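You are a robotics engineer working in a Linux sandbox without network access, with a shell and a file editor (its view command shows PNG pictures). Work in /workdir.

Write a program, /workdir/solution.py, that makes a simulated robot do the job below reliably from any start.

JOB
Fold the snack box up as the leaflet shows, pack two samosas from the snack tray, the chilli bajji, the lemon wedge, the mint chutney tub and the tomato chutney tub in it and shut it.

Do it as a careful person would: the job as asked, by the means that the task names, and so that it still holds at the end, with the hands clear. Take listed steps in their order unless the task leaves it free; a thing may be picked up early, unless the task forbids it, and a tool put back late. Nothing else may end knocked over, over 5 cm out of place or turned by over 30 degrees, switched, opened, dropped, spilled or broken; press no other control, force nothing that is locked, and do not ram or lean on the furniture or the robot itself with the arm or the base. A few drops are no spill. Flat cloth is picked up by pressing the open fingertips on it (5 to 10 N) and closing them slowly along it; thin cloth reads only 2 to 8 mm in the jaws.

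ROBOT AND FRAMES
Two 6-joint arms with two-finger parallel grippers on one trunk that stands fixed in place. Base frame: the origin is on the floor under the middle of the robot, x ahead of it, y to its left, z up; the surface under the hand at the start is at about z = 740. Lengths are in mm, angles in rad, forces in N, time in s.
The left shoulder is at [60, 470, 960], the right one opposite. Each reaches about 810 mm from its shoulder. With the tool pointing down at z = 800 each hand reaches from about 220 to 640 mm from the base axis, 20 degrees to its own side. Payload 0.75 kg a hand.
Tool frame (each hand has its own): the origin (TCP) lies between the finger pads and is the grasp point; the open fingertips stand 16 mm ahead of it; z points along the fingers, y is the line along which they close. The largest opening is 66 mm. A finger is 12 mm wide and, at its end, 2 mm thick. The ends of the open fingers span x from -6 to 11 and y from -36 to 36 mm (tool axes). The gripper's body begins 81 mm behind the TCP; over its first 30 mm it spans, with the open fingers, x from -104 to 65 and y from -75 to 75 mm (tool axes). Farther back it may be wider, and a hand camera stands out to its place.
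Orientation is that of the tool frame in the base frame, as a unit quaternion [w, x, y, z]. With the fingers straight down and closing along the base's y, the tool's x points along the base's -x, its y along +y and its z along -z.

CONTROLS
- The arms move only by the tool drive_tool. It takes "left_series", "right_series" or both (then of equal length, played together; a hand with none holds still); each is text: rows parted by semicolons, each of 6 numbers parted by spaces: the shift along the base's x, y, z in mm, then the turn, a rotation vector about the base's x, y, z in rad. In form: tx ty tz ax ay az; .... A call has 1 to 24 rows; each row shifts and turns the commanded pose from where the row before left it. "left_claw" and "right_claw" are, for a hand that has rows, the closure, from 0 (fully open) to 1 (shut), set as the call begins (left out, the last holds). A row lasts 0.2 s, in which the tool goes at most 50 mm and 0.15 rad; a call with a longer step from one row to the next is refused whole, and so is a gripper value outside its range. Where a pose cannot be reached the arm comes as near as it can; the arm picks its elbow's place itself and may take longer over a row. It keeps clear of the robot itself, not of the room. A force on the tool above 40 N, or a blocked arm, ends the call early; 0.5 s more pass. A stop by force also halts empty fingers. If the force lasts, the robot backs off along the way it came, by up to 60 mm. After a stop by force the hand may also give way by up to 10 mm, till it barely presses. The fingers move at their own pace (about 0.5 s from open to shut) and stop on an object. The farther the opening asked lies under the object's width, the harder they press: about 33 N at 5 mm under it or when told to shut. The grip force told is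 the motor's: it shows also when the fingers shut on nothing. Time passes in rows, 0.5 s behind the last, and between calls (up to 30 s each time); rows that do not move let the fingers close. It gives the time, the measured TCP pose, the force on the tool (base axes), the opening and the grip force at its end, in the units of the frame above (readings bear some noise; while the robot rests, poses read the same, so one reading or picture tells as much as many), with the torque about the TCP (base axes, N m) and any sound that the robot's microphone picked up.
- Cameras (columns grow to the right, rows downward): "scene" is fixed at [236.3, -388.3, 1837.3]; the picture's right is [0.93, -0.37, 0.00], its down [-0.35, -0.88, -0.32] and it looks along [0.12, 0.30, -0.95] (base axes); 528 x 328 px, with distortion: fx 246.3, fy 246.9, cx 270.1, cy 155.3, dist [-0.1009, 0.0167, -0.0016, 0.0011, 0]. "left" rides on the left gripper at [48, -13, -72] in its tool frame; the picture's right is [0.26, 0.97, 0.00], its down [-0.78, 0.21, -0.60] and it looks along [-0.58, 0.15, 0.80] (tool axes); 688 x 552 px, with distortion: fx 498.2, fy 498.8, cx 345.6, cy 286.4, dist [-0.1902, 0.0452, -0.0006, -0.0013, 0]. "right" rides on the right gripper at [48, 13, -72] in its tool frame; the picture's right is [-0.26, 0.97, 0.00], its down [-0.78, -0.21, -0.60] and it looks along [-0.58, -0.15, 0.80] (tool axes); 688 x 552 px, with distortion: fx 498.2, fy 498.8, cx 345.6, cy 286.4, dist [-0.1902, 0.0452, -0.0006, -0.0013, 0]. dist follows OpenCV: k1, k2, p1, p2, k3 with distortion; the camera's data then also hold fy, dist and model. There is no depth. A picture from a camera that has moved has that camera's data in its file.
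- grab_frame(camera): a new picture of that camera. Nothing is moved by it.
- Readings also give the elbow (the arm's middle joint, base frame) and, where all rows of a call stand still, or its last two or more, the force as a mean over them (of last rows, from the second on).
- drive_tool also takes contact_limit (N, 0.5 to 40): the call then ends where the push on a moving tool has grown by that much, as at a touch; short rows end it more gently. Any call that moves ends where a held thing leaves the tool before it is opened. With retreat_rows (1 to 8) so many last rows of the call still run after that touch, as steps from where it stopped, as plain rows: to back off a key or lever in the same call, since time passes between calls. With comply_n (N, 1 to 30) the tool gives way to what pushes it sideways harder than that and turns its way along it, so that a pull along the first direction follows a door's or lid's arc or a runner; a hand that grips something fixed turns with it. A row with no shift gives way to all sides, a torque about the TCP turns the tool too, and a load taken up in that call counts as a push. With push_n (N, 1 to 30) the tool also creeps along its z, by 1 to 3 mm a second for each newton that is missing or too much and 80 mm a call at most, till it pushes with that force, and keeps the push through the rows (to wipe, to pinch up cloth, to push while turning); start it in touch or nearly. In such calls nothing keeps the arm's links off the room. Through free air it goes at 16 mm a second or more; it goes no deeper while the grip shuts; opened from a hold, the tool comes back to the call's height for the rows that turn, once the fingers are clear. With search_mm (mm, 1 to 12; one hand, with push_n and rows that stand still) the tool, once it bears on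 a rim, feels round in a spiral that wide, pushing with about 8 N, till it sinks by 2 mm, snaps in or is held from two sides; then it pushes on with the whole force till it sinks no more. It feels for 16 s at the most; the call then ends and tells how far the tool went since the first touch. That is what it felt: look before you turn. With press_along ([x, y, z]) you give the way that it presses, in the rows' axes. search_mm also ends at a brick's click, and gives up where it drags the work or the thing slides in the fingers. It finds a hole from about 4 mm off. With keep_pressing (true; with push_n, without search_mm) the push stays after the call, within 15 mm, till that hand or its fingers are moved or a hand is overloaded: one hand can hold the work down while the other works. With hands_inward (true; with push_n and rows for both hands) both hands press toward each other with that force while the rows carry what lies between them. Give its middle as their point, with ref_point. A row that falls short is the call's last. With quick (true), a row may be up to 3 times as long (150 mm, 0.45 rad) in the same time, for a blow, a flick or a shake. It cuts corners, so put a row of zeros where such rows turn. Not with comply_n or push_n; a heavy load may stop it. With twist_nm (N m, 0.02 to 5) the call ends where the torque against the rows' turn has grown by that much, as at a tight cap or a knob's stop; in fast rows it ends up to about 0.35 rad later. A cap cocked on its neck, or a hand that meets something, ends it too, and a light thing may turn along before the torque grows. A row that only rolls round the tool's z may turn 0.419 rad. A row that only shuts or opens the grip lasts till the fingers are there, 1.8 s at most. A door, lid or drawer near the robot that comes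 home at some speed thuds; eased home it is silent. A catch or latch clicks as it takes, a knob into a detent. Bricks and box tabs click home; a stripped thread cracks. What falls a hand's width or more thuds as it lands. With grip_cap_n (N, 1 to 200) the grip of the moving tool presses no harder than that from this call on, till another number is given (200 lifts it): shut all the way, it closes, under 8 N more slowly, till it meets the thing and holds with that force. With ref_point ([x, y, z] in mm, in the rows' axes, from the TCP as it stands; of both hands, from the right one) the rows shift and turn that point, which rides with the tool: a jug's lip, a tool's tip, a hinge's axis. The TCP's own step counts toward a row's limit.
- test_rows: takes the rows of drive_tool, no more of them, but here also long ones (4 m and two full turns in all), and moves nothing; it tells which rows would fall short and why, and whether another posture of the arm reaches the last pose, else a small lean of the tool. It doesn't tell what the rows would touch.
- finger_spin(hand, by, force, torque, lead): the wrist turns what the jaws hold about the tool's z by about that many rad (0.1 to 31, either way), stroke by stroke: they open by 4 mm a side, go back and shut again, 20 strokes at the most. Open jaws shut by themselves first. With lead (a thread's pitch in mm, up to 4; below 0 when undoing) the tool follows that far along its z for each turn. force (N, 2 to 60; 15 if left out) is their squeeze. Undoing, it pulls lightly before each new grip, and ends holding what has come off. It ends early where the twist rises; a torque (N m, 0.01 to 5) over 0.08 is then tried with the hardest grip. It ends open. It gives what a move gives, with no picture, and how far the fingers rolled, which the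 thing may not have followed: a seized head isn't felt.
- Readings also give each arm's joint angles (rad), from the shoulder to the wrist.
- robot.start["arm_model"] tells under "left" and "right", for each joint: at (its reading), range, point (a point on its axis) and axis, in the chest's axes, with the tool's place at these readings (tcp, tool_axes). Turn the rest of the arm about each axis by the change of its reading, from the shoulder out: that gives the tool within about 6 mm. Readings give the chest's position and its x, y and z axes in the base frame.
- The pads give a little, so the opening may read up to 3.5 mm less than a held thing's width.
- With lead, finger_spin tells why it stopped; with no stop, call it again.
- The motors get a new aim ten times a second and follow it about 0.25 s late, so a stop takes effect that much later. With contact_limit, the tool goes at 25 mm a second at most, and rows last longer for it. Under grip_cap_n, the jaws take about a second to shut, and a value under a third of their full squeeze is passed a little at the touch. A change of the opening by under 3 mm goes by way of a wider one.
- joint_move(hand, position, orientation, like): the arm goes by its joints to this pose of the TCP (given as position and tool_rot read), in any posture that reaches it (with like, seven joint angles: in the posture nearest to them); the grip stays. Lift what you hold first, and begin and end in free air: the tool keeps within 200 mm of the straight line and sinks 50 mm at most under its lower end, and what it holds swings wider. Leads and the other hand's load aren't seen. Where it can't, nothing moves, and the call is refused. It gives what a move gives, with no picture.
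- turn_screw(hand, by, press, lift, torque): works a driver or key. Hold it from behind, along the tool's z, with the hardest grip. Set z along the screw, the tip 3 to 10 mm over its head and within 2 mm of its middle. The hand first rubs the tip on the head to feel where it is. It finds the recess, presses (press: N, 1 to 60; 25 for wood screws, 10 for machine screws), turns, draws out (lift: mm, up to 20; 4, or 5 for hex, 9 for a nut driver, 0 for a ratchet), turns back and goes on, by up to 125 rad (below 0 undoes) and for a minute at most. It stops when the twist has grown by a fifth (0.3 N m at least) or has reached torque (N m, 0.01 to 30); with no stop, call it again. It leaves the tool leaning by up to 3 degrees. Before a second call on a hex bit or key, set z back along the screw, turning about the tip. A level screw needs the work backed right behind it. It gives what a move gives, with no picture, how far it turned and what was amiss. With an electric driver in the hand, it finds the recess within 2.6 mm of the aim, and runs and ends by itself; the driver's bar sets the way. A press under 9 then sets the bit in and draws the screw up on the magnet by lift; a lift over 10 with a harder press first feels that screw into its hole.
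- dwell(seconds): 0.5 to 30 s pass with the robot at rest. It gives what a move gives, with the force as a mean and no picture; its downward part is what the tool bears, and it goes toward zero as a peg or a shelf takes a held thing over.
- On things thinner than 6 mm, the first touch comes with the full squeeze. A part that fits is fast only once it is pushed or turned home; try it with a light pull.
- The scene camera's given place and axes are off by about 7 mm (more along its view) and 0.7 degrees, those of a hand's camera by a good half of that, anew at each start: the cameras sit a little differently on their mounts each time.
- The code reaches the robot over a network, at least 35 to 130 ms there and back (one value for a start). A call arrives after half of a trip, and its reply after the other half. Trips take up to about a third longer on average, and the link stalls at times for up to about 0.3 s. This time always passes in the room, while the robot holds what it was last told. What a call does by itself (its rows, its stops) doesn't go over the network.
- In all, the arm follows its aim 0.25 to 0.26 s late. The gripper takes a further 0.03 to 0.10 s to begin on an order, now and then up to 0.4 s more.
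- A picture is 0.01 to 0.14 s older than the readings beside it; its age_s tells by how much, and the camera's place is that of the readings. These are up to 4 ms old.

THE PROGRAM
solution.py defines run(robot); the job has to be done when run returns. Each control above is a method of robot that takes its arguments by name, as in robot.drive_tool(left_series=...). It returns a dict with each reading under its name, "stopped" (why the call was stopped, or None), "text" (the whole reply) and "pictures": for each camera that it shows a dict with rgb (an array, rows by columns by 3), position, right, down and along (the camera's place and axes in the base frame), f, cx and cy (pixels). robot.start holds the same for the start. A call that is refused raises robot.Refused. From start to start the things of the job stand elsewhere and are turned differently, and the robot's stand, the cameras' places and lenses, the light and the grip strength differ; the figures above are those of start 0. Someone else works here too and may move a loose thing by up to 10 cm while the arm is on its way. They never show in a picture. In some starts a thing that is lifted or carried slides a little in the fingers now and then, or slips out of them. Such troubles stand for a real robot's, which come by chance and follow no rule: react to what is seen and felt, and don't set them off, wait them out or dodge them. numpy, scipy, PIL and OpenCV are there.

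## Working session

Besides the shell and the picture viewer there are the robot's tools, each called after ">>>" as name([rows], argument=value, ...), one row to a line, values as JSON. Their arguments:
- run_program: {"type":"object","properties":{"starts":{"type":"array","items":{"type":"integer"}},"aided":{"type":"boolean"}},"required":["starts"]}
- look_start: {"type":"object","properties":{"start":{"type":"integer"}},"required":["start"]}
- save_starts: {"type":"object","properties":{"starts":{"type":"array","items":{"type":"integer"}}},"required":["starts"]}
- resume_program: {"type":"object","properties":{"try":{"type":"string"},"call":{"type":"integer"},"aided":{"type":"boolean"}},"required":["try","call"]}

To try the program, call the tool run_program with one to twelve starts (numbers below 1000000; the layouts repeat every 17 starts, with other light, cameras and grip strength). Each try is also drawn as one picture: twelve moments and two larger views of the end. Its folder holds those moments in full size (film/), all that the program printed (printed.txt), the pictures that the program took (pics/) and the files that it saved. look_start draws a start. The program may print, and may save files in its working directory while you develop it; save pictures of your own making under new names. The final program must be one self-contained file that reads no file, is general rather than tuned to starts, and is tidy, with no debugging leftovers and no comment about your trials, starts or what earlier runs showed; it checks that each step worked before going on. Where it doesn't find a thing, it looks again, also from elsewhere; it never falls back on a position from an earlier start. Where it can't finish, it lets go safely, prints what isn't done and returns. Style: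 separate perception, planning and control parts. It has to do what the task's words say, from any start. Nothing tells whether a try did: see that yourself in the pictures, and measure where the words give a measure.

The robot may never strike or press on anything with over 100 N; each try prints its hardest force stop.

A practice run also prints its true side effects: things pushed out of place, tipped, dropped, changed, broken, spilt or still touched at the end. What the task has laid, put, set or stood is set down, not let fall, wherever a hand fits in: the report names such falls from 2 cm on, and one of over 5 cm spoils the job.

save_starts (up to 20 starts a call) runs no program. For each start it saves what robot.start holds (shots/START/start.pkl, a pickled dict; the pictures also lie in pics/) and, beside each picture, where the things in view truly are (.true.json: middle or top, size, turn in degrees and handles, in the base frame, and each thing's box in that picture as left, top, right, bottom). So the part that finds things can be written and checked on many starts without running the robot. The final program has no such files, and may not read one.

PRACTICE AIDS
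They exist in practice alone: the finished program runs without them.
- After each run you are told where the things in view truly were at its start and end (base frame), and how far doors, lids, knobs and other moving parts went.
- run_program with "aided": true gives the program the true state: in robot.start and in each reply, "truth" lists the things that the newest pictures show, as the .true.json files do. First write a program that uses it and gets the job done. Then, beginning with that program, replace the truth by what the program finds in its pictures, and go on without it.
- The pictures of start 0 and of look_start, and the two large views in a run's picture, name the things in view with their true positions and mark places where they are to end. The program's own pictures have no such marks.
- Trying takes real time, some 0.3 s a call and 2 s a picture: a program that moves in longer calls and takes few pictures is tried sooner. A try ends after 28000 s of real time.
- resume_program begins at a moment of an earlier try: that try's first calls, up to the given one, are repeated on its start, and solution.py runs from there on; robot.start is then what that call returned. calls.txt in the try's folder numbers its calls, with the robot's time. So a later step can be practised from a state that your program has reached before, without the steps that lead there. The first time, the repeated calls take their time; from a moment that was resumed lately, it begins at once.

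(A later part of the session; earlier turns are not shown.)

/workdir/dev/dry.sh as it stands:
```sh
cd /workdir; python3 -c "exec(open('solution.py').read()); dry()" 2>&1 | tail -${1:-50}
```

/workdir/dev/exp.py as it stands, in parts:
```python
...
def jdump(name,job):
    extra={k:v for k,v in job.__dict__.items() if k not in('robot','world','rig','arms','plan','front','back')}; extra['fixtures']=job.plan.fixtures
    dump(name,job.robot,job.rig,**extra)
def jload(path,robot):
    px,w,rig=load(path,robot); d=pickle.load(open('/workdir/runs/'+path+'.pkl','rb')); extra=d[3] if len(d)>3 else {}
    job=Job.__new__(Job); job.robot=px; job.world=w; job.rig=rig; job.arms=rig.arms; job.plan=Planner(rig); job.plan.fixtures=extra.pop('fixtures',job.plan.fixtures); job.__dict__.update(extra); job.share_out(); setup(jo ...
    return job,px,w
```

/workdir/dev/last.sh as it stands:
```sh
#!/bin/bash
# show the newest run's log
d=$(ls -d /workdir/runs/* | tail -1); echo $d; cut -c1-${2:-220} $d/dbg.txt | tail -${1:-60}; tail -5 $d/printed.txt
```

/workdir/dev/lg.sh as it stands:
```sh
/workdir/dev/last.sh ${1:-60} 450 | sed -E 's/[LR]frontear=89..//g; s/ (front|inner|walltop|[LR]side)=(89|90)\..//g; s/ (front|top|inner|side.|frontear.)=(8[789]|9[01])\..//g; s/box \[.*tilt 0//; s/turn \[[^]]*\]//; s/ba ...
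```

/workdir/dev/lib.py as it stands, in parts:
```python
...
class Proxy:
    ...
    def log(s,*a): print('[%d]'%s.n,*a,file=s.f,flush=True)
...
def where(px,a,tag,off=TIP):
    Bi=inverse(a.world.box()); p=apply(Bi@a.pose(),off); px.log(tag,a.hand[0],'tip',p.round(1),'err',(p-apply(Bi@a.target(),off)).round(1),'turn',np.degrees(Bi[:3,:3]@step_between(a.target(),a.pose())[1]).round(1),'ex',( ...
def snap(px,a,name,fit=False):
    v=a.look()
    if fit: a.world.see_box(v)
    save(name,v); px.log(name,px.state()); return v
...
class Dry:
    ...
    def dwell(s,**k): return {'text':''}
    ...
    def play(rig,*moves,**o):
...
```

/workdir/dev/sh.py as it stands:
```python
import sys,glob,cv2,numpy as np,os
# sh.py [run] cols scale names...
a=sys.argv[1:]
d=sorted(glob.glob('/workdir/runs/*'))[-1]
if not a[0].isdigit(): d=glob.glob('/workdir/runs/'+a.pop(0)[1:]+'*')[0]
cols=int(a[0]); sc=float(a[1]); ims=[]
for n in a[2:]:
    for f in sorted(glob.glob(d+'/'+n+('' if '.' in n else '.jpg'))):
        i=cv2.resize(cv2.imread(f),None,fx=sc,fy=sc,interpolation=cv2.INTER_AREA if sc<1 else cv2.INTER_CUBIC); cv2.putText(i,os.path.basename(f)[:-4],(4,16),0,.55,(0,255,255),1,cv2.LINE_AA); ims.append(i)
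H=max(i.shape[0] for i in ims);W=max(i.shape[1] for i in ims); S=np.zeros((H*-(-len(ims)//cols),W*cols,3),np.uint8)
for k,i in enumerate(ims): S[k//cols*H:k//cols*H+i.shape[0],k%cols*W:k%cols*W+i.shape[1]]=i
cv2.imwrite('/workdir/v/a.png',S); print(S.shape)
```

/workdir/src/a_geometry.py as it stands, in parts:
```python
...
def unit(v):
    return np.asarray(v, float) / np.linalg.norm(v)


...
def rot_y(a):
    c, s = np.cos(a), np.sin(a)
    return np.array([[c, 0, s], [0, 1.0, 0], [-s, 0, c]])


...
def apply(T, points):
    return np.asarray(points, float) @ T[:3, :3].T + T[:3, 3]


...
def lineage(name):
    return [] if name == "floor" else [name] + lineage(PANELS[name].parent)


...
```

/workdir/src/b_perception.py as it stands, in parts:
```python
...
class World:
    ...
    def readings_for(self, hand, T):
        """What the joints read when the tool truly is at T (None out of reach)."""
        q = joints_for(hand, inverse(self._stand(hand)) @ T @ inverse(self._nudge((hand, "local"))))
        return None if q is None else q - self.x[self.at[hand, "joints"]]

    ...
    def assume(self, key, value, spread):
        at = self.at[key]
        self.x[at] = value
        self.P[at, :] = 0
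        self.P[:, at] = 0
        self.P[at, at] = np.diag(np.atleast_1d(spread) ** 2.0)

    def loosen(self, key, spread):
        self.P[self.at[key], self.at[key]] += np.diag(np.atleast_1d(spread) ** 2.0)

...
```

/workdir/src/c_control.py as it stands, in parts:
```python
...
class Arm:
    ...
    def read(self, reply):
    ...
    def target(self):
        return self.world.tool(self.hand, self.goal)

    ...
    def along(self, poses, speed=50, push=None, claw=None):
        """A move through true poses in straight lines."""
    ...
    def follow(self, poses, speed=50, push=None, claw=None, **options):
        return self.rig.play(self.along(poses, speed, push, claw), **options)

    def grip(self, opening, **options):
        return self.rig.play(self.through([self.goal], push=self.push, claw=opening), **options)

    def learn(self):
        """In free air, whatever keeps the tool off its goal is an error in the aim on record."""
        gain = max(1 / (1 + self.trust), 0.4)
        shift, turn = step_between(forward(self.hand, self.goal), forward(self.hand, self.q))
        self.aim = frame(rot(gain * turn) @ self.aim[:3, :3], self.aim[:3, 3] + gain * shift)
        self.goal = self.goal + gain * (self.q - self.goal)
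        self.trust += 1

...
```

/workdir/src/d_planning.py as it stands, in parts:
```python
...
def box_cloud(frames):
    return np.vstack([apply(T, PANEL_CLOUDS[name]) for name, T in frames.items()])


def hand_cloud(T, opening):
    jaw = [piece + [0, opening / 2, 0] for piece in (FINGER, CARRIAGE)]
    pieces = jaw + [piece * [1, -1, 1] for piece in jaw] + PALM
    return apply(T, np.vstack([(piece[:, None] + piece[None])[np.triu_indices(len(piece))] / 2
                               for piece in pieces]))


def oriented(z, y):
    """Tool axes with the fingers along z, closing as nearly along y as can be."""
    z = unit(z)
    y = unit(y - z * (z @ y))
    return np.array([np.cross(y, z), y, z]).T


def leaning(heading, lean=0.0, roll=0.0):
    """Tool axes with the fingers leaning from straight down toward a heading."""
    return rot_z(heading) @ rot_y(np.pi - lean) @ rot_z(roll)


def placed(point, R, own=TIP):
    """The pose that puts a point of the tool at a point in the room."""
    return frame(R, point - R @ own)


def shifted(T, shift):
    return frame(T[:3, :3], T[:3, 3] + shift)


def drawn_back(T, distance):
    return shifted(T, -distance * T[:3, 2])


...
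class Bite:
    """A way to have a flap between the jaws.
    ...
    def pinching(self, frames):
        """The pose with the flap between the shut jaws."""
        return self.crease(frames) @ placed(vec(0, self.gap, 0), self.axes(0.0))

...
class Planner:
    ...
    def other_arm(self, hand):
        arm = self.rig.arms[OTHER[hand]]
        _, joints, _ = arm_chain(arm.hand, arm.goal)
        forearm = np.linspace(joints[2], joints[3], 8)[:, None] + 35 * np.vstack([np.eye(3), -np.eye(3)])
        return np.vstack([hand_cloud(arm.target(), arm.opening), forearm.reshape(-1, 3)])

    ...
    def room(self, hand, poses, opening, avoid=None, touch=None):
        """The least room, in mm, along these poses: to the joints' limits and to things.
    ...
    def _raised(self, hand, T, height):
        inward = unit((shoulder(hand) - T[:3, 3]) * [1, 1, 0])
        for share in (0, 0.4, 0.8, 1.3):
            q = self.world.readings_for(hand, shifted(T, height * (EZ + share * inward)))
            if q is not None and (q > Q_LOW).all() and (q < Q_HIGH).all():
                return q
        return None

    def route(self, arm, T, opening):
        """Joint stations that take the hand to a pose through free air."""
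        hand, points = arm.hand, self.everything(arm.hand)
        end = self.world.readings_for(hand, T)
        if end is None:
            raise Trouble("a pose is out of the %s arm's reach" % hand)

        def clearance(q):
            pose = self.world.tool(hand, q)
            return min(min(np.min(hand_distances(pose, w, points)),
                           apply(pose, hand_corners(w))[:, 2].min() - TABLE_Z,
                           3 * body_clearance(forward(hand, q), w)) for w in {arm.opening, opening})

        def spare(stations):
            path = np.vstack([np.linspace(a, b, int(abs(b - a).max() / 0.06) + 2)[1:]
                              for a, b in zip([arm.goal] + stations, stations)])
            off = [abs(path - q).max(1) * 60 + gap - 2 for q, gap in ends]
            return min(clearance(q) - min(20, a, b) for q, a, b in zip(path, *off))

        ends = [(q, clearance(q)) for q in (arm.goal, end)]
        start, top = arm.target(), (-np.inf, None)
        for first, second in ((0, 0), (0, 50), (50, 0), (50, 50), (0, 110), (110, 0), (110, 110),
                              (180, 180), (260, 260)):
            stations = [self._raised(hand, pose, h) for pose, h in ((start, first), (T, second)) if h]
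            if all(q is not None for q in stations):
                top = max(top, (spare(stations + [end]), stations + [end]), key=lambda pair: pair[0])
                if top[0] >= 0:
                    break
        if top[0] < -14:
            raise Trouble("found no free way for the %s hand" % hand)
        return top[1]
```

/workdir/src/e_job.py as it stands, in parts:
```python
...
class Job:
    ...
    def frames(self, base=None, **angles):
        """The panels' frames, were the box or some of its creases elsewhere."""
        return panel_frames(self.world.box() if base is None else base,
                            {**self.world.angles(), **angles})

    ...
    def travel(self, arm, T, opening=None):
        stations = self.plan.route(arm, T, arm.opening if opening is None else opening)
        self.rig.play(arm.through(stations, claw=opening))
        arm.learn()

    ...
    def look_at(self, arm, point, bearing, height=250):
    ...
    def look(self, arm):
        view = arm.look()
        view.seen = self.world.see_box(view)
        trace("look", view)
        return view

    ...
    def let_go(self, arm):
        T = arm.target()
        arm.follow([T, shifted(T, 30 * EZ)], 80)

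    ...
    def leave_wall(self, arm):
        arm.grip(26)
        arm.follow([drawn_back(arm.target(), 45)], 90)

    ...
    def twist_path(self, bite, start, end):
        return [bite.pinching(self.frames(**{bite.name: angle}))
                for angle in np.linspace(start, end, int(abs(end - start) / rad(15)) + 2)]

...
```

View /workdir/v/a.png

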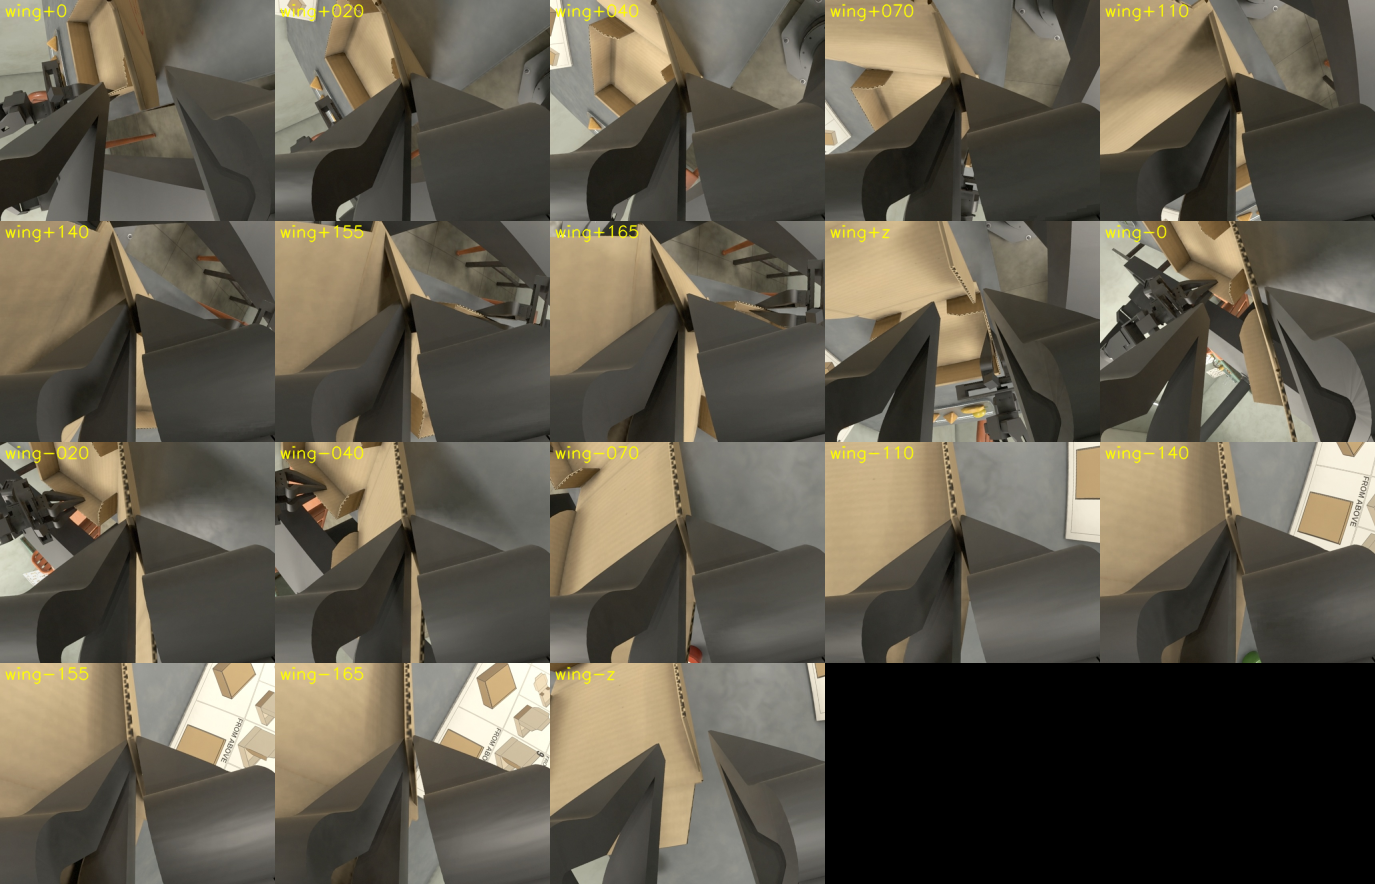

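```bash
cd /workdir; cat > solution.py <<'E'
exec(open('/workdir/dev/exp.py').read())
def run(robot):
    job,px,w=jload('036_start8/wing-',robot); L,R=job.arms['left'],job.arms['right']
    w.assume('back',rad(39),rad(3)); w.assume('lid',rad(1),rad(1.5)); w.assume('flap',0,rad(3)); w.loosen('box',[4,4,.02])
    job.look_at(R,apply(job.frames()['lid'],[-270,0,0]),rad(90),200)
    cand=[]; D=rad(98)
    for al,sl,fl in product((0,40),(0,20,-20,40,-40,55,-55),(1,-1)):
        b=Bite('flap',al,0.,rad(sl),fl,17)
        P=job.twist_path(b,0,D); cand.append((job.plan.room('right',[drawn_back(P[0],35)]+P,0,job.plan.other_arm('right')),sl,b))
    px.log([(round(c[0]),c[2].along,c[1],c[2].flip) for c in cand if c[0]>-50]); b=max(cand,key=lambda c:min(c[0],20)-.1*abs(c[1]))[2]
    P=job.twist_path(b,0,rad(20)); job.travel(R,drawn_back(P[0],35),30); R.follow(P[:1],70); snap(px,R,'f0'); R.grip(0); a0=0
    for a in (20,60,98):
        R.follow(job.twist_path(b,rad(a0),rad(a)),120); a0=a; where(px,R,str(a)); snap(px,R,'f%03d'%a)
    px.dwell(seconds=2); R.follow(job.twist_path(b,rad(a0),rad(52)),120); R.grip(24); R.follow([drawn_back(R.target(),35)],90); snap(px,R,'fz'); w.assume('flap',rad(50),rad(6))
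    job.leave_wall(L); w.loosen('box',[4,4,.02]); w.loosen('back',.05); job.look_at(L,apply(w.box(),[-30,0,20]),rad(-90),260); jdump('flap',job)
E
dev/dry.sh 80 | cut -c1-270 | grep '<<\|rror\|^\[\|rouble'
```

```text
[(30, 0, 0, 1), (0, 0, 20, 1), (15, 0, -20, 1), (-27, 0, 40, 1), (-41, 0, 55, 1), (21, 0, -55, -1), (33, 40, 0, 1), (9, 40, 20, 1), (8, 40, -20, 1), (-12, 40, 40, 1), (-24, 40, -40, -1), (-23, 40, 55, 1), (14, 40, -55, -1)]
```

>>> resume_program(try="036_start8", call=403, aided=true)

```text
start 8: the program ran to its end; ended at 927 s after 23 calls; force stops 0; side effects: none; picture: runs/037_start8/film.png
truly, at the start (base frame, mm): snack box middle [422.0, 31.0, 741.0], turned 177.0 degrees; samosa middle [569.0, 425.0, 762.0], turned 92.0 degrees; snack box inside top [422.0, 29.0, 743.0], turned 177.0 degrees; samosa middle [505.0, 446.0, 762.0], turned 152.0 degrees; chilli bajji middle [412.0, 405.0, 756.0], turned -178.0 degrees; lemon wedge middle [405.0, 462.0, 755.0], turned -168.0 degrees; mint chutney tub middle [642.0, -427.0, 755.0], turned 151.0 degrees; tomato chutney tub middle [315.0, -388.0, 755.0], turned 179.0 degrees; snack box right back ear middle [295.0, -83.0, 741.0], turned to 0.0 degrees (shut 90.0, open 0.0); snack box back wall middle [415.0, -90.0, 741.0], turned to -0.0 degrees (shut 90.0, open 0.0); snack box right lid wing middle [298.0, -203.0, 741.0], turned to 0.0 degrees (shut 90.0, open 0.0); snack box lid middle [409.0, -205.0, 741.0], turned to 0.0 degrees (shut 90.0, open 0.0); snack box right side middle [301.0, 37.0, 741.0], turned to 0.0 degrees (shut 90.0, open 0.0); snack box left back ear middle [536.0, -96.0, 741.0], turned to 0.0 degrees (shut 90.0, open 0.0); snack box left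 lid wing middle [520.0, -214.0, 741.0], turned to 0.0 degrees (shut 90.0, open 0.0); snack box left side middle [542.0, 24.0, 741.0], turned to 0.0 degrees (shut 90.0, open 0.0)
truly, at the end (base frame, mm): snack box middle [378.0, 35.0, 741.0], turned 178.0 degrees; samosa middle [569.0, 425.0, 762.0], turned 92.0 degrees; snack box inside top [378.0, 33.0, 743.0], turned 178.0 degrees; samosa middle [505.0, 446.0, 762.0], turned 152.0 degrees; chilli bajji middle [412.0, 405.0, 756.0], turned -178.0 degrees; lemon wedge middle [405.0, 462.0, 755.0], turned -168.0 degrees; mint chutney tub middle [642.0, -427.0, 755.0], turned 151.0 degrees; tomato chutney tub middle [302.0, -393.0, 755.0], turned 176.0 degrees; snack box lid flap middle [369.0, -245.0, 902.0], turned to 51.7 degrees (shut 90.0, open 0.0); snack box lid middle [371.0, -173.0, 827.0], turned to 0.4 degrees (shut 90.0, open 0.0); snack box wall top middle [381.0, 128.0, 790.0], turned to 89.8 degrees (shut 90.0, open 0.0); snack box left lid wing middle [464.0, -167.0, 844.0], turned to 87.8 degrees (shut 90.0, open 0.0); snack box right lid wing middle [280.0, -161.0, 844.0], turned to 91.3 degrees (shut 90.0, open 0.0); snack box inner wall middle [381.0, 124.0, 766.0], turned to 89.3 degrees (shut 90.0, open 0.0); snack box front wall middle [381.0, 131.0, 766.0], turned to 89.4 degrees (shut 90.0, open 0.0); snack box right front ear middle [314.0, 130.0, 766.0], turned to 89.6 degrees (shut 90.0, open 0.0)
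truly, parts that move: snack box right back ear turns from 90 (shut) to 0 (open) degrees: 0 at the start, 0 to 86 on the way, 85.6 at the end; snack box back wall turns from 90 (shut) to 0 (open) degrees: -0 at the start, -0 to 42.5 on the way, 37.4 at the end; snack box right lid wing turns from 90 (shut) to 0 (open) degrees: 0 at the start, 0 to 154.1 on the way, 91.3 at the end; snack box lid turns from 90 (shut) to 0 (open) degrees: 0 at the start, -4.8 to 4.5 on the way, 0.4 at the end; snack box right side turns from 90 (shut) to 0 (open) degrees: 0 at the start, 0 to 90 on the way, 89.1 at the end; snack box left back ear turns from 90 (shut) to 0 (open) degrees: 0 at the start, 0 to 0 on the way, 0 at the end; snack box left lid wing turns from 90 (shut) to 0 (open) degrees: 0 at the start, -0.5 to 150.5 on the way, 87.8 at the end; snack box left side turns from 90 (shut) to 0 (open) degrees: 0 at the start, 0 to 0 on the way, 0 at the end
```

```bash
cd /workdir; dev/lg.sh 40 240 | sed -E 's/[LR]backear=[0-9.]*//g; s/box \[.*tilt//'; python3 dev/sh.py 4 0.5 '[0-9]*' 'f*'
```

```text
/workdir/runs/037_start8
[406] look right 406 [102 86] err [-3.5 0.5] -0.4 | back=38.2 flap=-2.3 backear+=83.4 wing+=90.7 backear-=83.9 wing-=94.5 |  1 | lidflap=-2.8  back=38.8
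[406] [(36, 0, 0, 1), (5, 0, 20, 1), (19, 0, -20, 1), (-23, 0, 40, 1), (-39, 0, 55, 1), (14, 0, -55, -1), (39, 40, 0, 1), (14, 40, 20, 1), (13, 40, -20, 1), (-9, 40, 40, 1), (-21, 40, 55, 1), (10, 40, -55, -1)]
[409] f0  1 | lidflap=-2.8  lid=0.5 back=38.8
[411] 20 r tip [-286.9 -0.3 159.4] err [ 0.3 -0.3 0.3] ex [-1. 1.2 -0.8] w 1.7 sq 33.4
[412] f020  1 | lidflap=18.5  lid=0.7 back=38.0 Llidwing=87.8
[413] 60 r tip [-276.3 -1.5 161.6] err [-0.5 -1.5 0.1] ex [-0.7 1.4 1.2] w 1.7 sq 32.2
[414] f060 | lidflap=58.5  lid=1.7 Llidwing=87.8 back=37.0 Rlidwing=91.3
[415] 98 r tip [-266.2 -1.8 157.2] err [-0.3 -1.8 0.7] ex [0. 0.6 0.2] w 1.7 sq 33.2
[416] f098 | lidflap=96.8  lid=1.8 Llidwing=87.8 Rlidwing=91.3 back=36.8
[421] fz | lidflap=51.7  back=37.5 lid=0.5
[426] look left 426 [79 69] err [-0.6 0.1] 0.0 | back=41.8 flap=50.0 backear+=83.6 wing+=90.9 backear-=83.6 wing-=92.9 | | lidflap=51.7 lid=0.4 Llidwing=87.8 Rlidwing=91.3 
[426] checkpoint flap
(552, 1376, 3)
```

```bash
cd /workdir; cat > solution.py <<'E'
exec(open('/workdir/dev/exp.py').read())
def run(robot):
    job,px,w=jload('037_start8/flap',robot); L,R=job.arms['left'],job.arms['right']; w.assume('back',rad(38),.02); w.assume('lid',rad(.5),.02)
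    B=w.box(); Rb=B[:3,:3]
    FR=lambda b,l,f=52: job.frames(back=rad(b),lid=rad(l),flap=rad(f))
    def poke(b,l,s,lean,roll,clear=0,Y=0):
        return placed(apply(FR(b,l)['lid'],[-144.8-s,Y,-2-clear]),Rb@leaning(0,rad(lean),roll))
    S=[(38,0,168,65,0),(60,3,168,58,.6),(88,8,160,48,1),(91,20,150,42,3),(91,36,130,33,3),(91,55,105,28,2.5)]
    roll=max(rad([0,180,45,-45,90,-90,135,-135]),key=lambda r:min(25,job.plan.room('right',[poke(*s[:4],r) for s in S],0))-abs(np.sin(r))); px.log('roll',roll)
    P=[poke(*s[:4],roll) for s in S]; F=[FR(*s[:2])['lid'][:3,2]*s[4] for s in S]
    avoid=np.vstack([hand_cloud(T,0) for T in P]+[box_cloud({k:v for k,v in FR(91,l).items() if 'lid' in lineage(k)}) for l in (20,36,55,60)])
    cand=[Bite('side+',x,0.,s,f,24) for x in (45,60,72) for s in rad([-30,-40,-50]) for f in (1,-1)]
    sc=lambda b:min(job.plan.room('left',[drawn_back(b.pinching(job.frames()),45),b.pinching(job.frames())],20,avoid),15)-.1*b.along-2*abs(b.slant)
    hb=max(cand,key=sc); px.log(hb.along,hb.slant,hb.flip,sc(hb)); T=hb.pinching(job.frames())
    job.travel(L,drawn_back(T,45),30); L.follow([T],70); L.grip(0); L.follow([T],push=-14*EZ)
    job.travel(R,poke(*S[0][:4],roll,25),0)
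    for k in range(len(S)):
        R.follow([P[k]],80,push=F[k]); where(px,R,str(S[k])); snap(px,R,'a%d'%k)
    w.assume('back',rad(91),.02); w.assume('lid',rad(55),.03); L.follow([T]); L.grip(22); L.follow([drawn_back(T,45)],90); snap(px,L,'b0'); jdump('over',job)
    def nest(l,f,flip,op=None,turn=0):
        fr=FR(90,l,f); A=apply(fr['lid'],[-327.9+42,0,0]); Bp=apply(fr['flap'],[-327.9-24,0,0]); y=unit(Bp-A); op=op or np.linalg.norm(Bp-A); y=rot(-Rb[:,1]*rad(turn))@y
        return placed(A,oriented(np.cross(Rb[:,1],y),flip*y),TIP-[0,flip*op/2,0]),op
    flip=max((1,-1),key=lambda f:job.plan.room('left',[nest(l,a,f)[0] for l,a in ((55,45),(70,103),(82,103))],50))
    T,op=nest(55,45,flip,66); job.travel(L,drawn_back(T,30),66); L.follow([nest(62,48,flip,66)[0]],50); snap(px,L,'b1'); w.assume('lid',rad(62),.03)
    R.follow([drawn_back(R.target(),40)],80); snap(px,L,'b2')
    stop=lambda x:B@placed(vec(x,0,30),leaning(0,rad(45),roll)); R.follow([shifted(stop(-150),50*EZ),stop(-135)],100); R.learn(); snap(px,R,'b3'); R.follow([stop(-99)],40,push=Rb@[2,0,0]); snap(px,R,'b4'); jdump('nest',job)
    for k,(l,f,fx) in enumerate([(66,70,2),(70,88,4),(73,104,6),(78,104,6),(81.5,102,6)]):
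        T,op=nest(l,f,flip); job.rig.play(L.along([T],40,push=Rb@[-fx,0,-1],claw=op),R.along([stop(-99)],push=Rb@[fx,0,0])); where(px,L,str((l,f))); snap(px,L,'c%d'%k)
    job.rig.play(L.along([nest(82.5,102,flip,op,22)[0]],40,push=Rb@[0,0,-2]),R.along([stop(-99)],push=Rb@[2,0,0])); snap(px,L,'d0')
    L.follow([nest(90,90,flip,66,28)[0]],30,push=-8*EZ,claw=66); snap(px,L,'d1'); px.dwell(seconds=20); snap(px,L,'d2'); jdump('pressed',job)
    R.follow([stop(-125)]); snap(px,L,'d3'); job.let_go(L); snap(px,L,'d4'); px.dwell(seconds=20); snap(px,L,'d5')
E
dev/dry.sh 80 | cut -c1-170 | grep '<<\|rror\|^\[\|rouble\|^roll\|^[0-9]'
```

```text
    raise Trouble("found no free way for the %s hand" % hand)
Trouble: found no free way for the right hand
roll 0.0
72 -0.8726646259971648 1 5.023720833456964
```

```bash
cd /workdir; python3 - <<'E'
s=open('src/d_planning.py').read()
a=s.index("        start, top = arm.target(), (-np.inf, None)")
b=s.index("        if top[0] < -14:")
s=s[:a]+'''        top = (-np.inf, None)
        for (_, out), (_, back) in sorted(product(self._exits(hand, arm.target()), self._exits(hand, T)),
                                          key=lambda pair: pair[0][0] + pair[1][0]):
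            stations = out + back[::-1] + [end]
            top = max(top, (spare(stations, top[0]), stations), key=lambda pair: pair[0])
            if top[0] >= 0:
                break
'''+s[b:]
s=s.replace('''        def spare(stations):''','''        def spare(stations, to_beat):''')
s=s.replace('''            return min(clearance(q) - min(20, a, b) for q, a, b in zip(path, *off))
''','''            least = np.inf
            for q, a, b in zip(path, *off):
                least = min(least, clearance(q) - min(20, a, b))
                if least < to_beat:
                    break
            return least
''')
s=s.replace('''    def route(self''','''    def _exits(self, hand, T):
        """Ways out from a pose, back along the fingers and up: their lengths and stations."""
        yield 0, []
        for back, height in ((0, 50), (0, 110), (70, 0), (0, 180), (70, 130), (0, 260)):
            stations = [self._raised(hand, drawn_back(T, back), h) for h in sorted({0, height})
                        if h or back]
            if all(q is not None for q in stations):
                yield back + height, stations

    def route(self''')
open('src/d_planning.py','w').write(s)
E
dev/dry.sh 80 | cut -c1-170 | grep '<<\|rror\|^\[\|rouble\|^roll\|^[0-9]'
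```

```text
roll 0.0
72 -0.8726646259971648 1 5.023720833456964
```

>>> resume_program(try="037_start8", call=426, aided=true)

```text
start 8: the program crashed; ended at 975 s after 24 calls; force stops 0; side effects: snack tray was pushed out of place; picture: runs/038_start8/film.png
truly, at the start (base frame, mm): snack box middle [422.0, 31.0, 741.0], turned 177.0 degrees; samosa middle [569.0, 425.0, 762.0], turned 92.0 degrees; snack box inside top [422.0, 29.0, 743.0], turned 177.0 degrees; samosa middle [505.0, 446.0, 762.0], turned 152.0 degrees; chilli bajji middle [412.0, 405.0, 756.0], turned -178.0 degrees; lemon wedge middle [405.0, 462.0, 755.0], turned -168.0 degrees; mint chutney tub middle [642.0, -427.0, 755.0], turned 151.0 degrees; tomato chutney tub middle [315.0, -388.0, 755.0], turned 179.0 degrees; snack box right back ear middle [295.0, -83.0, 741.0], turned to 0.0 degrees (shut 90.0, open 0.0); snack box back wall middle [415.0, -90.0, 741.0], turned to -0.0 degrees (shut 90.0, open 0.0); snack box right lid wing middle [298.0, -203.0, 741.0], turned to 0.0 degrees (shut 90.0, open 0.0); snack box lid middle [409.0, -205.0, 741.0], turned to 0.0 degrees (shut 90.0, open 0.0); snack box right side middle [301.0, 37.0, 741.0], turned to 0.0 degrees (shut 90.0, open 0.0); snack box left back ear middle [536.0, -96.0, 741.0], turned to 0.0 degrees (shut 90.0, open 0.0); snack box left lid wing middle [520.0, -214.0, 741.0], turned to 0.0 degrees (shut 90.0, open 0.0); snack box left side middle [542.0, 24.0, 741.0], turned to 0.0 degrees (shut 90.0, open 0.0)
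truly, at the end (base frame, mm): snack box middle [429.0, 319.0, 741.0], turned 176.0 degrees; samosa middle [574.0, 463.0, 762.0], turned 84.0 degrees; snack box inside top [429.0, 318.0, 743.0], turned 176.0 degrees; samosa middle [514.0, 492.0, 762.0], turned 144.0 degrees; chilli bajji middle [417.0, 463.0, 756.0], turned 174.0 degrees; lemon wedge middle [417.0, 520.0, 755.0], turned -176.0 degrees; mint chutney tub middle [642.0, -427.0, 755.0], turned 151.0 degrees; tomato chutney tub middle [302.0, -393.0, 755.0], turned 176.0 degrees; snack box lid flap middle [411.0, 30.0, 890.0], turned to 52.8 degrees (shut 90.0, open 0.0); snack box lid middle [416.0, 107.0, 820.0], turned to -0.6 degrees (shut 90.0, open 0.0); snack box right lid wing middle [325.0, 121.0, 837.0], turned to 92.0 degrees (shut 90.0, open 0.0); snack box left lid wing middle [509.0, 109.0, 837.0], turned to 87.8 degrees (shut 90.0, open 0.0); snack box back wall middle [422.0, 203.0, 755.0], turned to 34.3 degrees (shut 90.0, open 0.0); snack box right side middle [332.0, 325.0, 766.0], turned to 89.2 degrees (shut 90.0, open 0.0); leaflet middle [734.0, -31.0, 873.0], turned -93.0 degrees; snack box left side middle [526.0, 313.0, 766.0], turned to 89.2 degrees (shut 90.0, open 0.0)
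truly, parts that move: snack box right back ear turns from 90 (shut) to 0 (open) degrees: 0 at the start, 0 to 87.6 on the way, 85.4 at the end; snack box back wall turns from 90 (shut) to 0 (open) degrees: -0 at the start, -0 to 63.8 on the way, 34.3 at the end; snack box right lid wing turns from 90 (shut) to 0 (open) degrees: 0 at the start, 0 to 92 on the way, 92 at the end; snack box lid turns from 90 (shut) to 0 (open) degrees: 0 at the start, -0.8 to 4 on the way, -0.6 at the end; snack box right side turns from 90 (shut) to 0 (open) degrees: 0 at the start, 0 to 90 on the way, 89.2 at the end; snack box left back ear turns from 90 (shut) to 0 (open) degrees: 0 at the start, 0 to 86.8 on the way, 85.1 at the end; snack box left lid wing turns from 90 (shut) to 0 (open) degrees: 0 at the start, 0 to 87.8 on the way, 87.8 at the end; snack box left side turns from 90 (shut) to 0 (open) degrees: 0 at the start, 0 to 89.2 on the way, 89.2 at the end
Traceback (most recent call last):
  File "solution.py", line 24, in run
    T,op=nest(55,45,flip,66); job.travel(L,drawn_back(T,30),66); L.follow([nest(62,48,flip,66)[0]],50); snap(px,L,'b1'); w.assume('lid',rad(62),.03)
                              ~~~~~~~~~~^^^^^^^^^^^^^^^^^^^^^^^
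  File "/workdir/src/e_job.py", line 48, in travel
    self.rig.play(arm.through(stations, claw=opening))
    ~~~~~~~~~~~~~^^^^^^^^^^^^^^^^^^^^^^^^^^^^^^^^^^^^^
  File "/workdir/src/c_control.py", line 180, in play
    raise Trouble("an arm was held up (%s)" % (reply["stopped"] or "out of reach"))
<run_path>.Trouble: an arm was held up (out of reach)
```

```bash
cd /workdir; cut -c1-400 runs/038_start8/dbg.txt | sed -E 's/[LR](back|front)ear=[0-9.]*//g; s/ (front|inner|walltop)=(89|90)\..//g; s/turn \[[^]]*\]//; s/  +/ /g' | cut -c1-170; tail -3 runs/038_start8/printed.txt; python3 dev/sh.py 5 0.4 'a[345]' 'b*' 'c*' 'd*'
```

```text
[426] roll 0.0
[426] 72 -0.8726646259971648 1 5.023720833456964
[433] (38, 0, 168, 65, 0) r tip [-268.7 0.6 131.8] err [ 0.4 0.6 -0. ] ex [ 1. -1.3 -1.7] w 0.0 sq 25.5
[434] a0 box [388.0, 48.0, 741.0] 178.0 tilt 0 | lidflap=52.7 Rside=89.2 lid=-0.7 Rlidwing=91.3 Llidwing=87.8
[435] (60, 3, 168, 58, 0.6) r tip [-198.5 -0. 191.3] err [ 1.6 -0. 0. ] ex [-0.9 0.6 0.1] w 0.0 sq 25.9
[436] a1 box [388.0, 55.0, 741.0] 178.0 tilt 0 | lidflap=52.7 Rside=89.2 lid=2.5 Rlidwing=91.3 Llidwing=87.8
[437] (88, 8, 160, 48, 1) r tip [-84.1 1. 208.8] err [ 0.9 1. -0.3] ex [-0.5 0.6 0.5] w 0.0 sq 25.3
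[438] a2 box [398.0, 144.0, 741.0] 175.0 tilt 0 | lidflap=52.7 Rside=89.2 lid=4.0 Rlidwing=91.3 Llidwing=87.8 back=63.8
[439] (91, 20, 150, 42, 3) r tip [-41.6 5.5 191.1] err [3.6 5.5 0.1] ex [-0.4 0.3 1. ] w 0.0 sq 26.4
[440] a3 box [407.0, 219.0, 741.0] 172.0 tilt 0 | lidflap=52.7 Rside=89.2 lid=2.9 back=55.3 Rlidwing=91.3 Llidwing=87.8 
[441] (91, 36, 130, 33, 3) r tip [-17.9 2.5 155.3] err [ 2.4 2.5 -0.3] ex [-1.9 1.6 -0.4] w 0.0 sq 26.1
[442] a4 box [407.0, 288.0, 741.0] 175.0 tilt 0 | lidflap=52.7 Rlidwing=91.3 lid=1.1 back=42.5 Llidwing=87.8 Rside=89.2 
[443] (91, 55, 105, 28, 2.5) r tip [ -9.4 3.4 108.7] err [ 1.3 3.4 -2.5] ex [-0.7 0.3 -0.2] w 0.0 sq 25.6
[444] a5 box [411.0, 324.0, 741.0] 174.0 tilt 0 | lidflap=52.8 Rlidwing=91.3 lid=-0.8 Llidwing=87.8 back=32.5 Rside=89.2 Lside=89.2
[448] b0 box [423.0, 320.0, 741.0] 176.0 tilt 0 | lidflap=52.8 Rlidwing=91.6 lid=-0.6 back=34.0 Llidwing=87.8 Rside=89.2 Lside=89.2
[448] checkpoint over
[450] ! left hand out of reach, approached as far as the arm can: row 13 (row 13: the arm would meet the other arm; short by 22.0 mm and 0.0 rad)
  File "/workdir/src/c_control.py", line 180, in play
    raise Trouble("an arm was held up (%s)" % (reply["stopped"] or "out of reach"))
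<run_path>.Trouble: an arm was held up (out of reach)
(221, 1375, 3)
```

View /workdir/runs/038_start8/film.png

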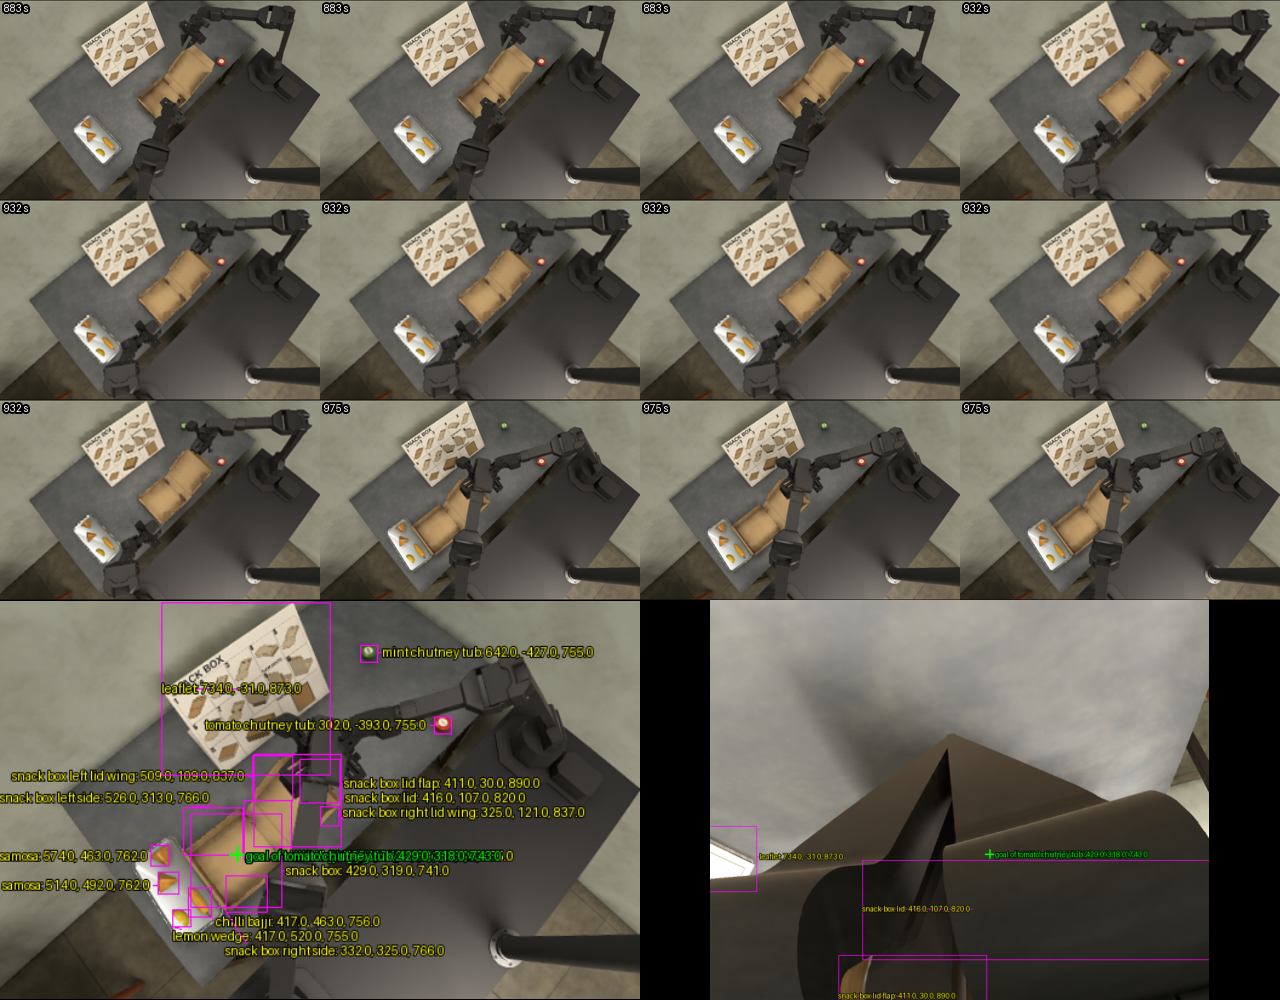

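```bash
cd /workdir; cat > solution.py <<'E'
exec(open('/workdir/dev/exp.py').read())
def run(robot):
    job,px,w=jload('037_start8/flap',robot); L,R=job.arms['left'],job.arms['right']; w.assume('back',rad(38),.02); w.assume('lid',rad(.5),.02)
    B=w.box(); Rb=B[:3,:3]; OP=58
    FR=lambda b,l,f=52: job.frames(back=rad(b),lid=rad(l),flap=rad(f))
    def poke(b,l,s,lean,f,clear=0):
        return placed(apply(FR(b,l)['lid'],[-144.8-s,0,-1-clear]),Rb@rot_y(-rad(lean))@oriented(-EZ,f*EX),TIP+[0,f*(OP/2+1),0])
    S=[(38,0,168,65,0,0),(60,3,168,58,.6,0),(88,8,164,50,1,.5),(91,20,158,45,3,1.5),(91,40,145,40,2.5,2),(91,55,100,40,2.5,2),(91,64,65,40,3.5,2),(90,68,48,40,4,1)]
    f=max((1,-1),key=lambda r:job.plan.room('right',[poke(*s[:4],r) for s in S],OP)); P=[poke(*s[:4],f) for s in S]; px.log('flip',f,job.plan.room('right',P,OP))
    F=[FR(*s[:2])['lid'][:3,:3]@[s[5],0,s[4]] for s in S]
    fr=job.frames()
    avoid=np.vstack([hand_cloud(T,OP) for T in P[:5]]+[box_cloud({k:v for k,v in FR(91,l).items() if 'lid' in lineage(k) or k in('top','inner')}) for l in (20,30,42)])
    cand=[Bite('side+',x,0.,s,f,26) for x in (30,40,50) for s in rad([-20,-30,-40]) for f in (1,-1)]
    sc=lambda b:min(job.plan.room('left',[drawn_back(b.pinching(fr),45),b.pinching(fr)],20,avoid),10)-.1*b.along-2*abs(b.slant)
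    hb=max(cand,key=sc); px.log(hb.along,hb.slant,hb.flip,sc(hb)); T=hb.pinching(fr)
    job.travel(L,drawn_back(T,45),26); L.follow([T],70); L.grip(0); L.follow([T],push=-14*EZ); where(px,L,'pinch')
    job.travel(R,poke(*S[0][:4],f,25),OP)
    for k in range(len(S)):
        R.follow([P[k]],80,push=F[k]); where(px,R,str(S[k])); snap(px,R,'a%d'%k)
        if k==4: L.follow([T]); L.grip(22); L.follow([drawn_back(T,60)],90); snap(px,L,'a4b')
    w.assume('back',rad(90),.03); w.assume('lid',rad(68),.05); w.loosen('box',[5,5,.03]); jdump('over',job)
    def tuck(l,a,f,clear=0): return placed(apply(FR(90,l,a)['flap'],[-327.9-26,0,-2-clear]),Rb@rot_y(rad(45))@oriented(-EZ,f*EX))
    Q=[(68,52,0),(70,70,2),(72,88,3.5),(75,104,5),(79,104,5),(82,102,5)]
    g=max((1,-1),key=lambda r:job.plan.room('left',[tuck(*q[:2],r) for q in Q],0))
    job.travel(L,tuck(68,52,g,25),0); job.look(L)
    for k,(l,a,fx) in enumerate(Q):
        job.rig.play(L.along([tuck(l,a,g)],40,push=Rb@[-fx,0,-.3*fx]),R.along([P[-1]],push=Rb@[fx,0,-2])); where(px,L,str((l,a))); snap(px,L,'c%d'%k)
    R.follow([poke(90,82,48,32,f)],push=Rb@[5,0,-4]); snap(px,R,'d0')
    job.rig.play(L.along([drawn_back(L.target(),40)],40),R.along([R.target()],push=Rb@[0,0,-4])); snap(px,L,'d1'); jdump('tucked',job)
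    press=lambda z:B@placed(vec(70,0,z),rot_y(rad(30))@oriented(-EZ,g*EX))
    L.follow([shifted(press(100),Rb@[30,0,0]),press(85)],80); L.follow([press(51)],40,push=-5*EZ); snap(px,L,'d2'); px.dwell(seconds=20); snap(px,L,'d3'); jdump('pressed',job)
    R.follow([drawn_back(R.target(),30)]); snap(px,L,'d4'); job.let_go(L); snap(px,L,'d5'); px.dwell(seconds=20); snap(px,L,'d6')
E
dev/dry.sh 80 | cut -c1-170 | grep '<<\|rror\|^\[\|rouble\|^flip\|^[0-9]'
```

```text
flip 1 27.284155082390264
40 -0.6981317007977318 -1 -3.741806105815008
```

```bash
cd /workdir; python3 - <<'E'
s=open('solution.py').read()
s=s.replace("    hb=max(cand","""    for b in cand: px.log(b.along,round(np.degrees(b.slant)),b.flip,[round(job.plan.room('left',[drawn_back(b.pinching(fr),45),b.pinching(fr)],20,av)) for av in (None,np.vstack([hand_cloud(T,OP) for T in P[:5]]),avoid)],w.readings_for('left',b.pinching(fr)))
    hb=max(cand""")
exec(s); dry()
E
```

```text
flip 1 27.284155082390264
30 -20 1 [12, 12, -12] [ 1.01  0.47  1.97  0.4   0.35 -0.96]
30 -20 -1 [11, 11, -12] [1.   0.46 1.99 0.42 0.34 2.16]
30 -30 1 [-1, -1, -12] [ 0.95  0.45  2.09  1.08  0.24 -1.67]
30 -30 -1 [-1, -1, -11] [0.94 0.45 2.11 1.13 0.24 1.41]
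30 -40 1 [11, 11, -10] [ 0.89  0.47  2.18  1.8   0.34 -2.43]
30 -40 -1 [12, 12, 1] [0.88 0.48 2.2  1.83 0.35 0.66]
40 -20 1 [11, 11, -12] [ 0.99  0.45  2.01  0.43  0.34 -1.  ]
40 -20 -1 [9, 9, -12] [0.98 0.44 2.03 0.44 0.33 2.12]
40 -30 1 [-1, -1, -12] [ 0.94  0.43  2.12  1.13  0.24 -1.73]
40 -30 -1 [-1, -1, -8] [0.93 0.44 2.14 1.18 0.24 1.35]
40 -40 1 [13, 13, -5] [ 0.87  0.46  2.21  1.81  0.35 -2.46]
40 -40 -1 [13, 13, 2] [0.86 0.46 2.23 1.85 0.36 0.63]
50 -20 1 [10, 10, -12] [ 0.98  0.43  2.04  0.45  0.33 -1.04]
50 -20 -1 [8, 8, -11] [0.97 0.43 2.06 0.47 0.32 2.08]
50 -30 1 [0, 0, -12] [ 0.92  0.42  2.15  1.17  0.25 -1.79]
50 -30 -1 [-1, -1, -1] [0.91 0.42 2.17 1.22 0.24 1.29]
50 -40 1 [14, 14, -3] [ 0.85  0.44  2.24  1.83  0.37 -2.5 ]
50 -40 -1 [15, 15, -3] [0.84 0.45 2.25 1.86 0.37 0.6 ]
40 -0.6981317007977318 -1 -3.741806105815008
line 17 l rows 30 q [0.8  0.31 2.31 1.65 0.38 0.79] body 18 low 58   
line 17 l rows 3 q [0.86 0.46 2.23 1.85 0.36 0.63] body 14 low 24   
line 17 l rows 0 q [0.86 0.46 2.23 1.85 0.36 0.63] body 14 low 24   
line 17 l rows 4 q [0.86 0.46 2.23 1.85 0.36 0.63] body 14 low 24   
line 18 r rows 17 q [ 0.06  0.49  2.29  1.46  1.1  -1.2 ] body 109 low 55   
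line 20 r rows 1 q [ 0.11  0.42  2.29  1.48  1.09 -1.13] body 110 low 55   
line 20 r rows 5 q [ 0.36  0.2   2.19  1.39  0.89 -0.69] body 111 low 75   
line 20 r rows 7 q [ 0.68  0.27  1.87  1.11  0.67 -0.13] body 116 low 140   
line 20 r rows 2 q [0.77 0.37 1.71 0.91 0.63 0.13] body 127 low 155   
line 20 r rows 3 q [0.85 0.52 1.55 0.73 0.61 0.33] body 122 low 121   
line 21 l rows 4 q [0.86 0.46 2.23 1.85 0.36 0.63] body 14 low 24   
line 21 l rows 0 q [0.86 0.46 2.23 1.85 0.36 0.63] body 14 low 24   
line 21 l rows 3 q [0.78 0.26 2.34 1.58 0.39 0.85] body 14 low 24   
line 20 r rows 3 q [0.83 0.59 1.63 0.91 0.52 0.11] body 120 low 68   
line 20 r rows 2 q [ 0.8   0.61  1.73  1.07  0.48 -0.1 ] body 120 low 40   
line 20 r rows 1 q [ 0.77  0.6   1.78  1.14  0.48 -0.21] body 119 low 31   
line 26 l rows 15 q [ 0.48  0.28  2.06  1.15  0.7  -0.42] body 30 low 70   
line 28 l rows 3 q [ 0.51  0.35  2.05  1.21  0.66 -0.48] body 130 low 107   
line 28 r rows 0 q [ 0.77  0.6   1.78  1.14  0.48 -0.21] body 119 low 31   
line 28 l rows 1 q [ 0.52  0.38  2.05  1.26  0.65 -0.53] body 130 low 93   
line 28 r rows 0 q [ 0.77  0.6   1.78  1.14  0.48 -0.21] body 119 low 31   
line 28 l rows 1 q [ 0.53  0.42  2.04  1.29  0.63 -0.57] body 130 low 82   
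line 28 r rows 0 q [ 0.77  0.6   1.78  1.14  0.48 -0.21] body 119 low 31   
line 28 l rows 1 q [ 0.54  0.46  2.03  1.33  0.62 -0.61] body 130 low 70   
line 28 r rows 0 q [ 0.77  0.6   1.78  1.14  0.48 -0.21] body 119 low 31   
line 28 l rows 1 q [ 0.54  0.49  2.03  1.37  0.61 -0.66] body 130 low 57   
line 28 r rows 0 q [ 0.77  0.6   1.78  1.14  0.48 -0.21] body 119 low 31   
line 28 l rows 1 q [ 0.54  0.52  2.03  1.4   0.61 -0.7 ] body 129 low 48   
line 28 r rows 0 q [ 0.77  0.6   1.78  1.14  0.48 -0.21] body 119 low 31   
line 29 r rows 2 q [0.82 0.62 1.69 0.76 0.49 0.19] body 119 low 26   
line 30 l rows 4 q [ 0.47  0.41  2.09  1.3   0.66 -0.64] body 129 low 48   
line 30 r rows 1 q [0.82 0.62 1.69 0.76 0.49 0.19] body 120 low 26   
line 32 l rows 6 q [0.67 0.41 1.88 0.73 0.58 0.08] body 130 low 76   
line 32 l rows 4 q [ 0.67  0.49  1.89  0.82  0.51 -0.03] body 130 low 50   
line 33 r rows 3 q [0.79 0.54 1.74 0.72 0.53 0.21] body 120 low 26   
line 33 l rows 3 q [0.67 0.42 1.88 0.74 0.57 0.07] body 130 low 50   
```

>>> resume_program(try="037_start8", call=426, aided=true)

```text
start 8: the program ran to its end; ended at 1041 s after 55 calls; force stops 0; side effects: snack box lid is still touched; picture: runs/039_start8/film.png
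truly, at the start (base frame, mm): snack box middle [422.0, 31.0, 741.0], turned 177.0 degrees; samosa middle [569.0, 425.0, 762.0], turned 92.0 degrees; snack box inside top [422.0, 29.0, 743.0], turned 177.0 degrees; samosa middle [505.0, 446.0, 762.0], turned 152.0 degrees; chilli bajji middle [412.0, 405.0, 756.0], turned -178.0 degrees; lemon wedge middle [405.0, 462.0, 755.0], turned -168.0 degrees; mint chutney tub middle [642.0, -427.0, 755.0], turned 151.0 degrees; tomato chutney tub middle [315.0, -388.0, 755.0], turned 179.0 degrees; snack box right back ear middle [295.0, -83.0, 741.0], turned to 0.0 degrees (shut 90.0, open 0.0); snack box back wall middle [415.0, -90.0, 741.0], turned to -0.0 degrees (shut 90.0, open 0.0); snack box right lid wing middle [298.0, -203.0, 741.0], turned to 0.0 degrees (shut 90.0, open 0.0); snack box lid middle [409.0, -205.0, 741.0], turned to 0.0 degrees (shut 90.0, open 0.0); snack box right side middle [301.0, 37.0, 741.0], turned to 0.0 degrees (shut 90.0, open 0.0); snack box left back ear middle [536.0, -96.0, 741.0], turned to 0.0 degrees (shut 90.0, open 0.0); snack box left lid wing middle [520.0, -214.0, 741.0], turned to 0.0 degrees (shut 90.0, open 0.0); snack box left side middle [542.0, 24.0, 741.0], turned to 0.0 degrees (shut 90.0, open 0.0)
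truly, at the end (base frame, mm): snack box middle [378.0, 39.0, 741.0], turned 179.0 degrees; samosa middle [569.0, 425.0, 762.0], turned 92.0 degrees; samosa middle [505.0, 446.0, 762.0], turned 152.0 degrees; chilli bajji middle [412.0, 405.0, 756.0], turned -178.0 degrees; lemon wedge middle [405.0, 462.0, 755.0], turned -168.0 degrees; mint chutney tub middle [642.0, -427.0, 755.0], turned 151.0 degrees; tomato chutney tub middle [302.0, -393.0, 755.0], turned 176.0 degrees; snack box lid flap middle [381.0, 138.0, 827.0], turned to 7.6 degrees (shut 90.0, open 0.0); snack box back wall middle [376.0, -60.0, 766.0], turned to 86.3 degrees (shut 90.0, open 0.0); snack box lid middle [378.0, 29.0, 808.0], turned to 82.2 degrees (shut 90.0, open 0.0); snack box left lid wing middle [471.0, 33.0, 790.0], turned to 87.8 degrees (shut 90.0, open 0.0); snack box right lid wing middle [286.0, 38.0, 790.0], turned to 90.4 degrees (shut 90.0, open 0.0); snack box left side middle [475.0, 36.0, 766.0], turned to 89.2 degrees (shut 90.0, open 0.0); snack box right side middle [281.0, 41.0, 766.0], turned to 89.2 degrees (shut 90.0, open 0.0); leaflet middle [734.0, -31.0, 873.0], turned -93.0 degrees; snack tray middle [476.0, 436.0, 746.0], turned 92.0 degrees
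truly, parts that move: snack box right back ear turns from 90 (shut) to 0 (open) degrees: 0 at the start, 0 to 90.1 on the way, 89.3 at the end; snack box back wall turns from 90 (shut) to 0 (open) degrees: -0 at the start, -0 to 90.6 on the way, 86.3 at the end; snack box right lid wing turns from 90 (shut) to 0 (open) degrees: 0 at the start, 0 to 91.3 on the way, 90.4 at the end; snack box lid turns from 90 (shut) to 0 (open) degrees: 0 at the start, 0 to 92.1 on the way, 82.2 at the end; snack box right side turns from 90 (shut) to 0 (open) degrees: 0 at the start, 0 to 89.2 on the way, 89.2 at the end; snack box left back ear turns from 90 (shut) to 0 (open) degrees: 0 at the start, 0 to 0 on the way, 0 at the end; snack box left lid wing turns from 90 (shut) to 0 (open) degrees: 0 at the start, 0 to 87.8 on the way, 87.8 at the end; snack box left side turns from 90 (shut) to 0 (open) degrees: 0 at the start, 0 to 89.2 on the way, 89.2 at the end
```

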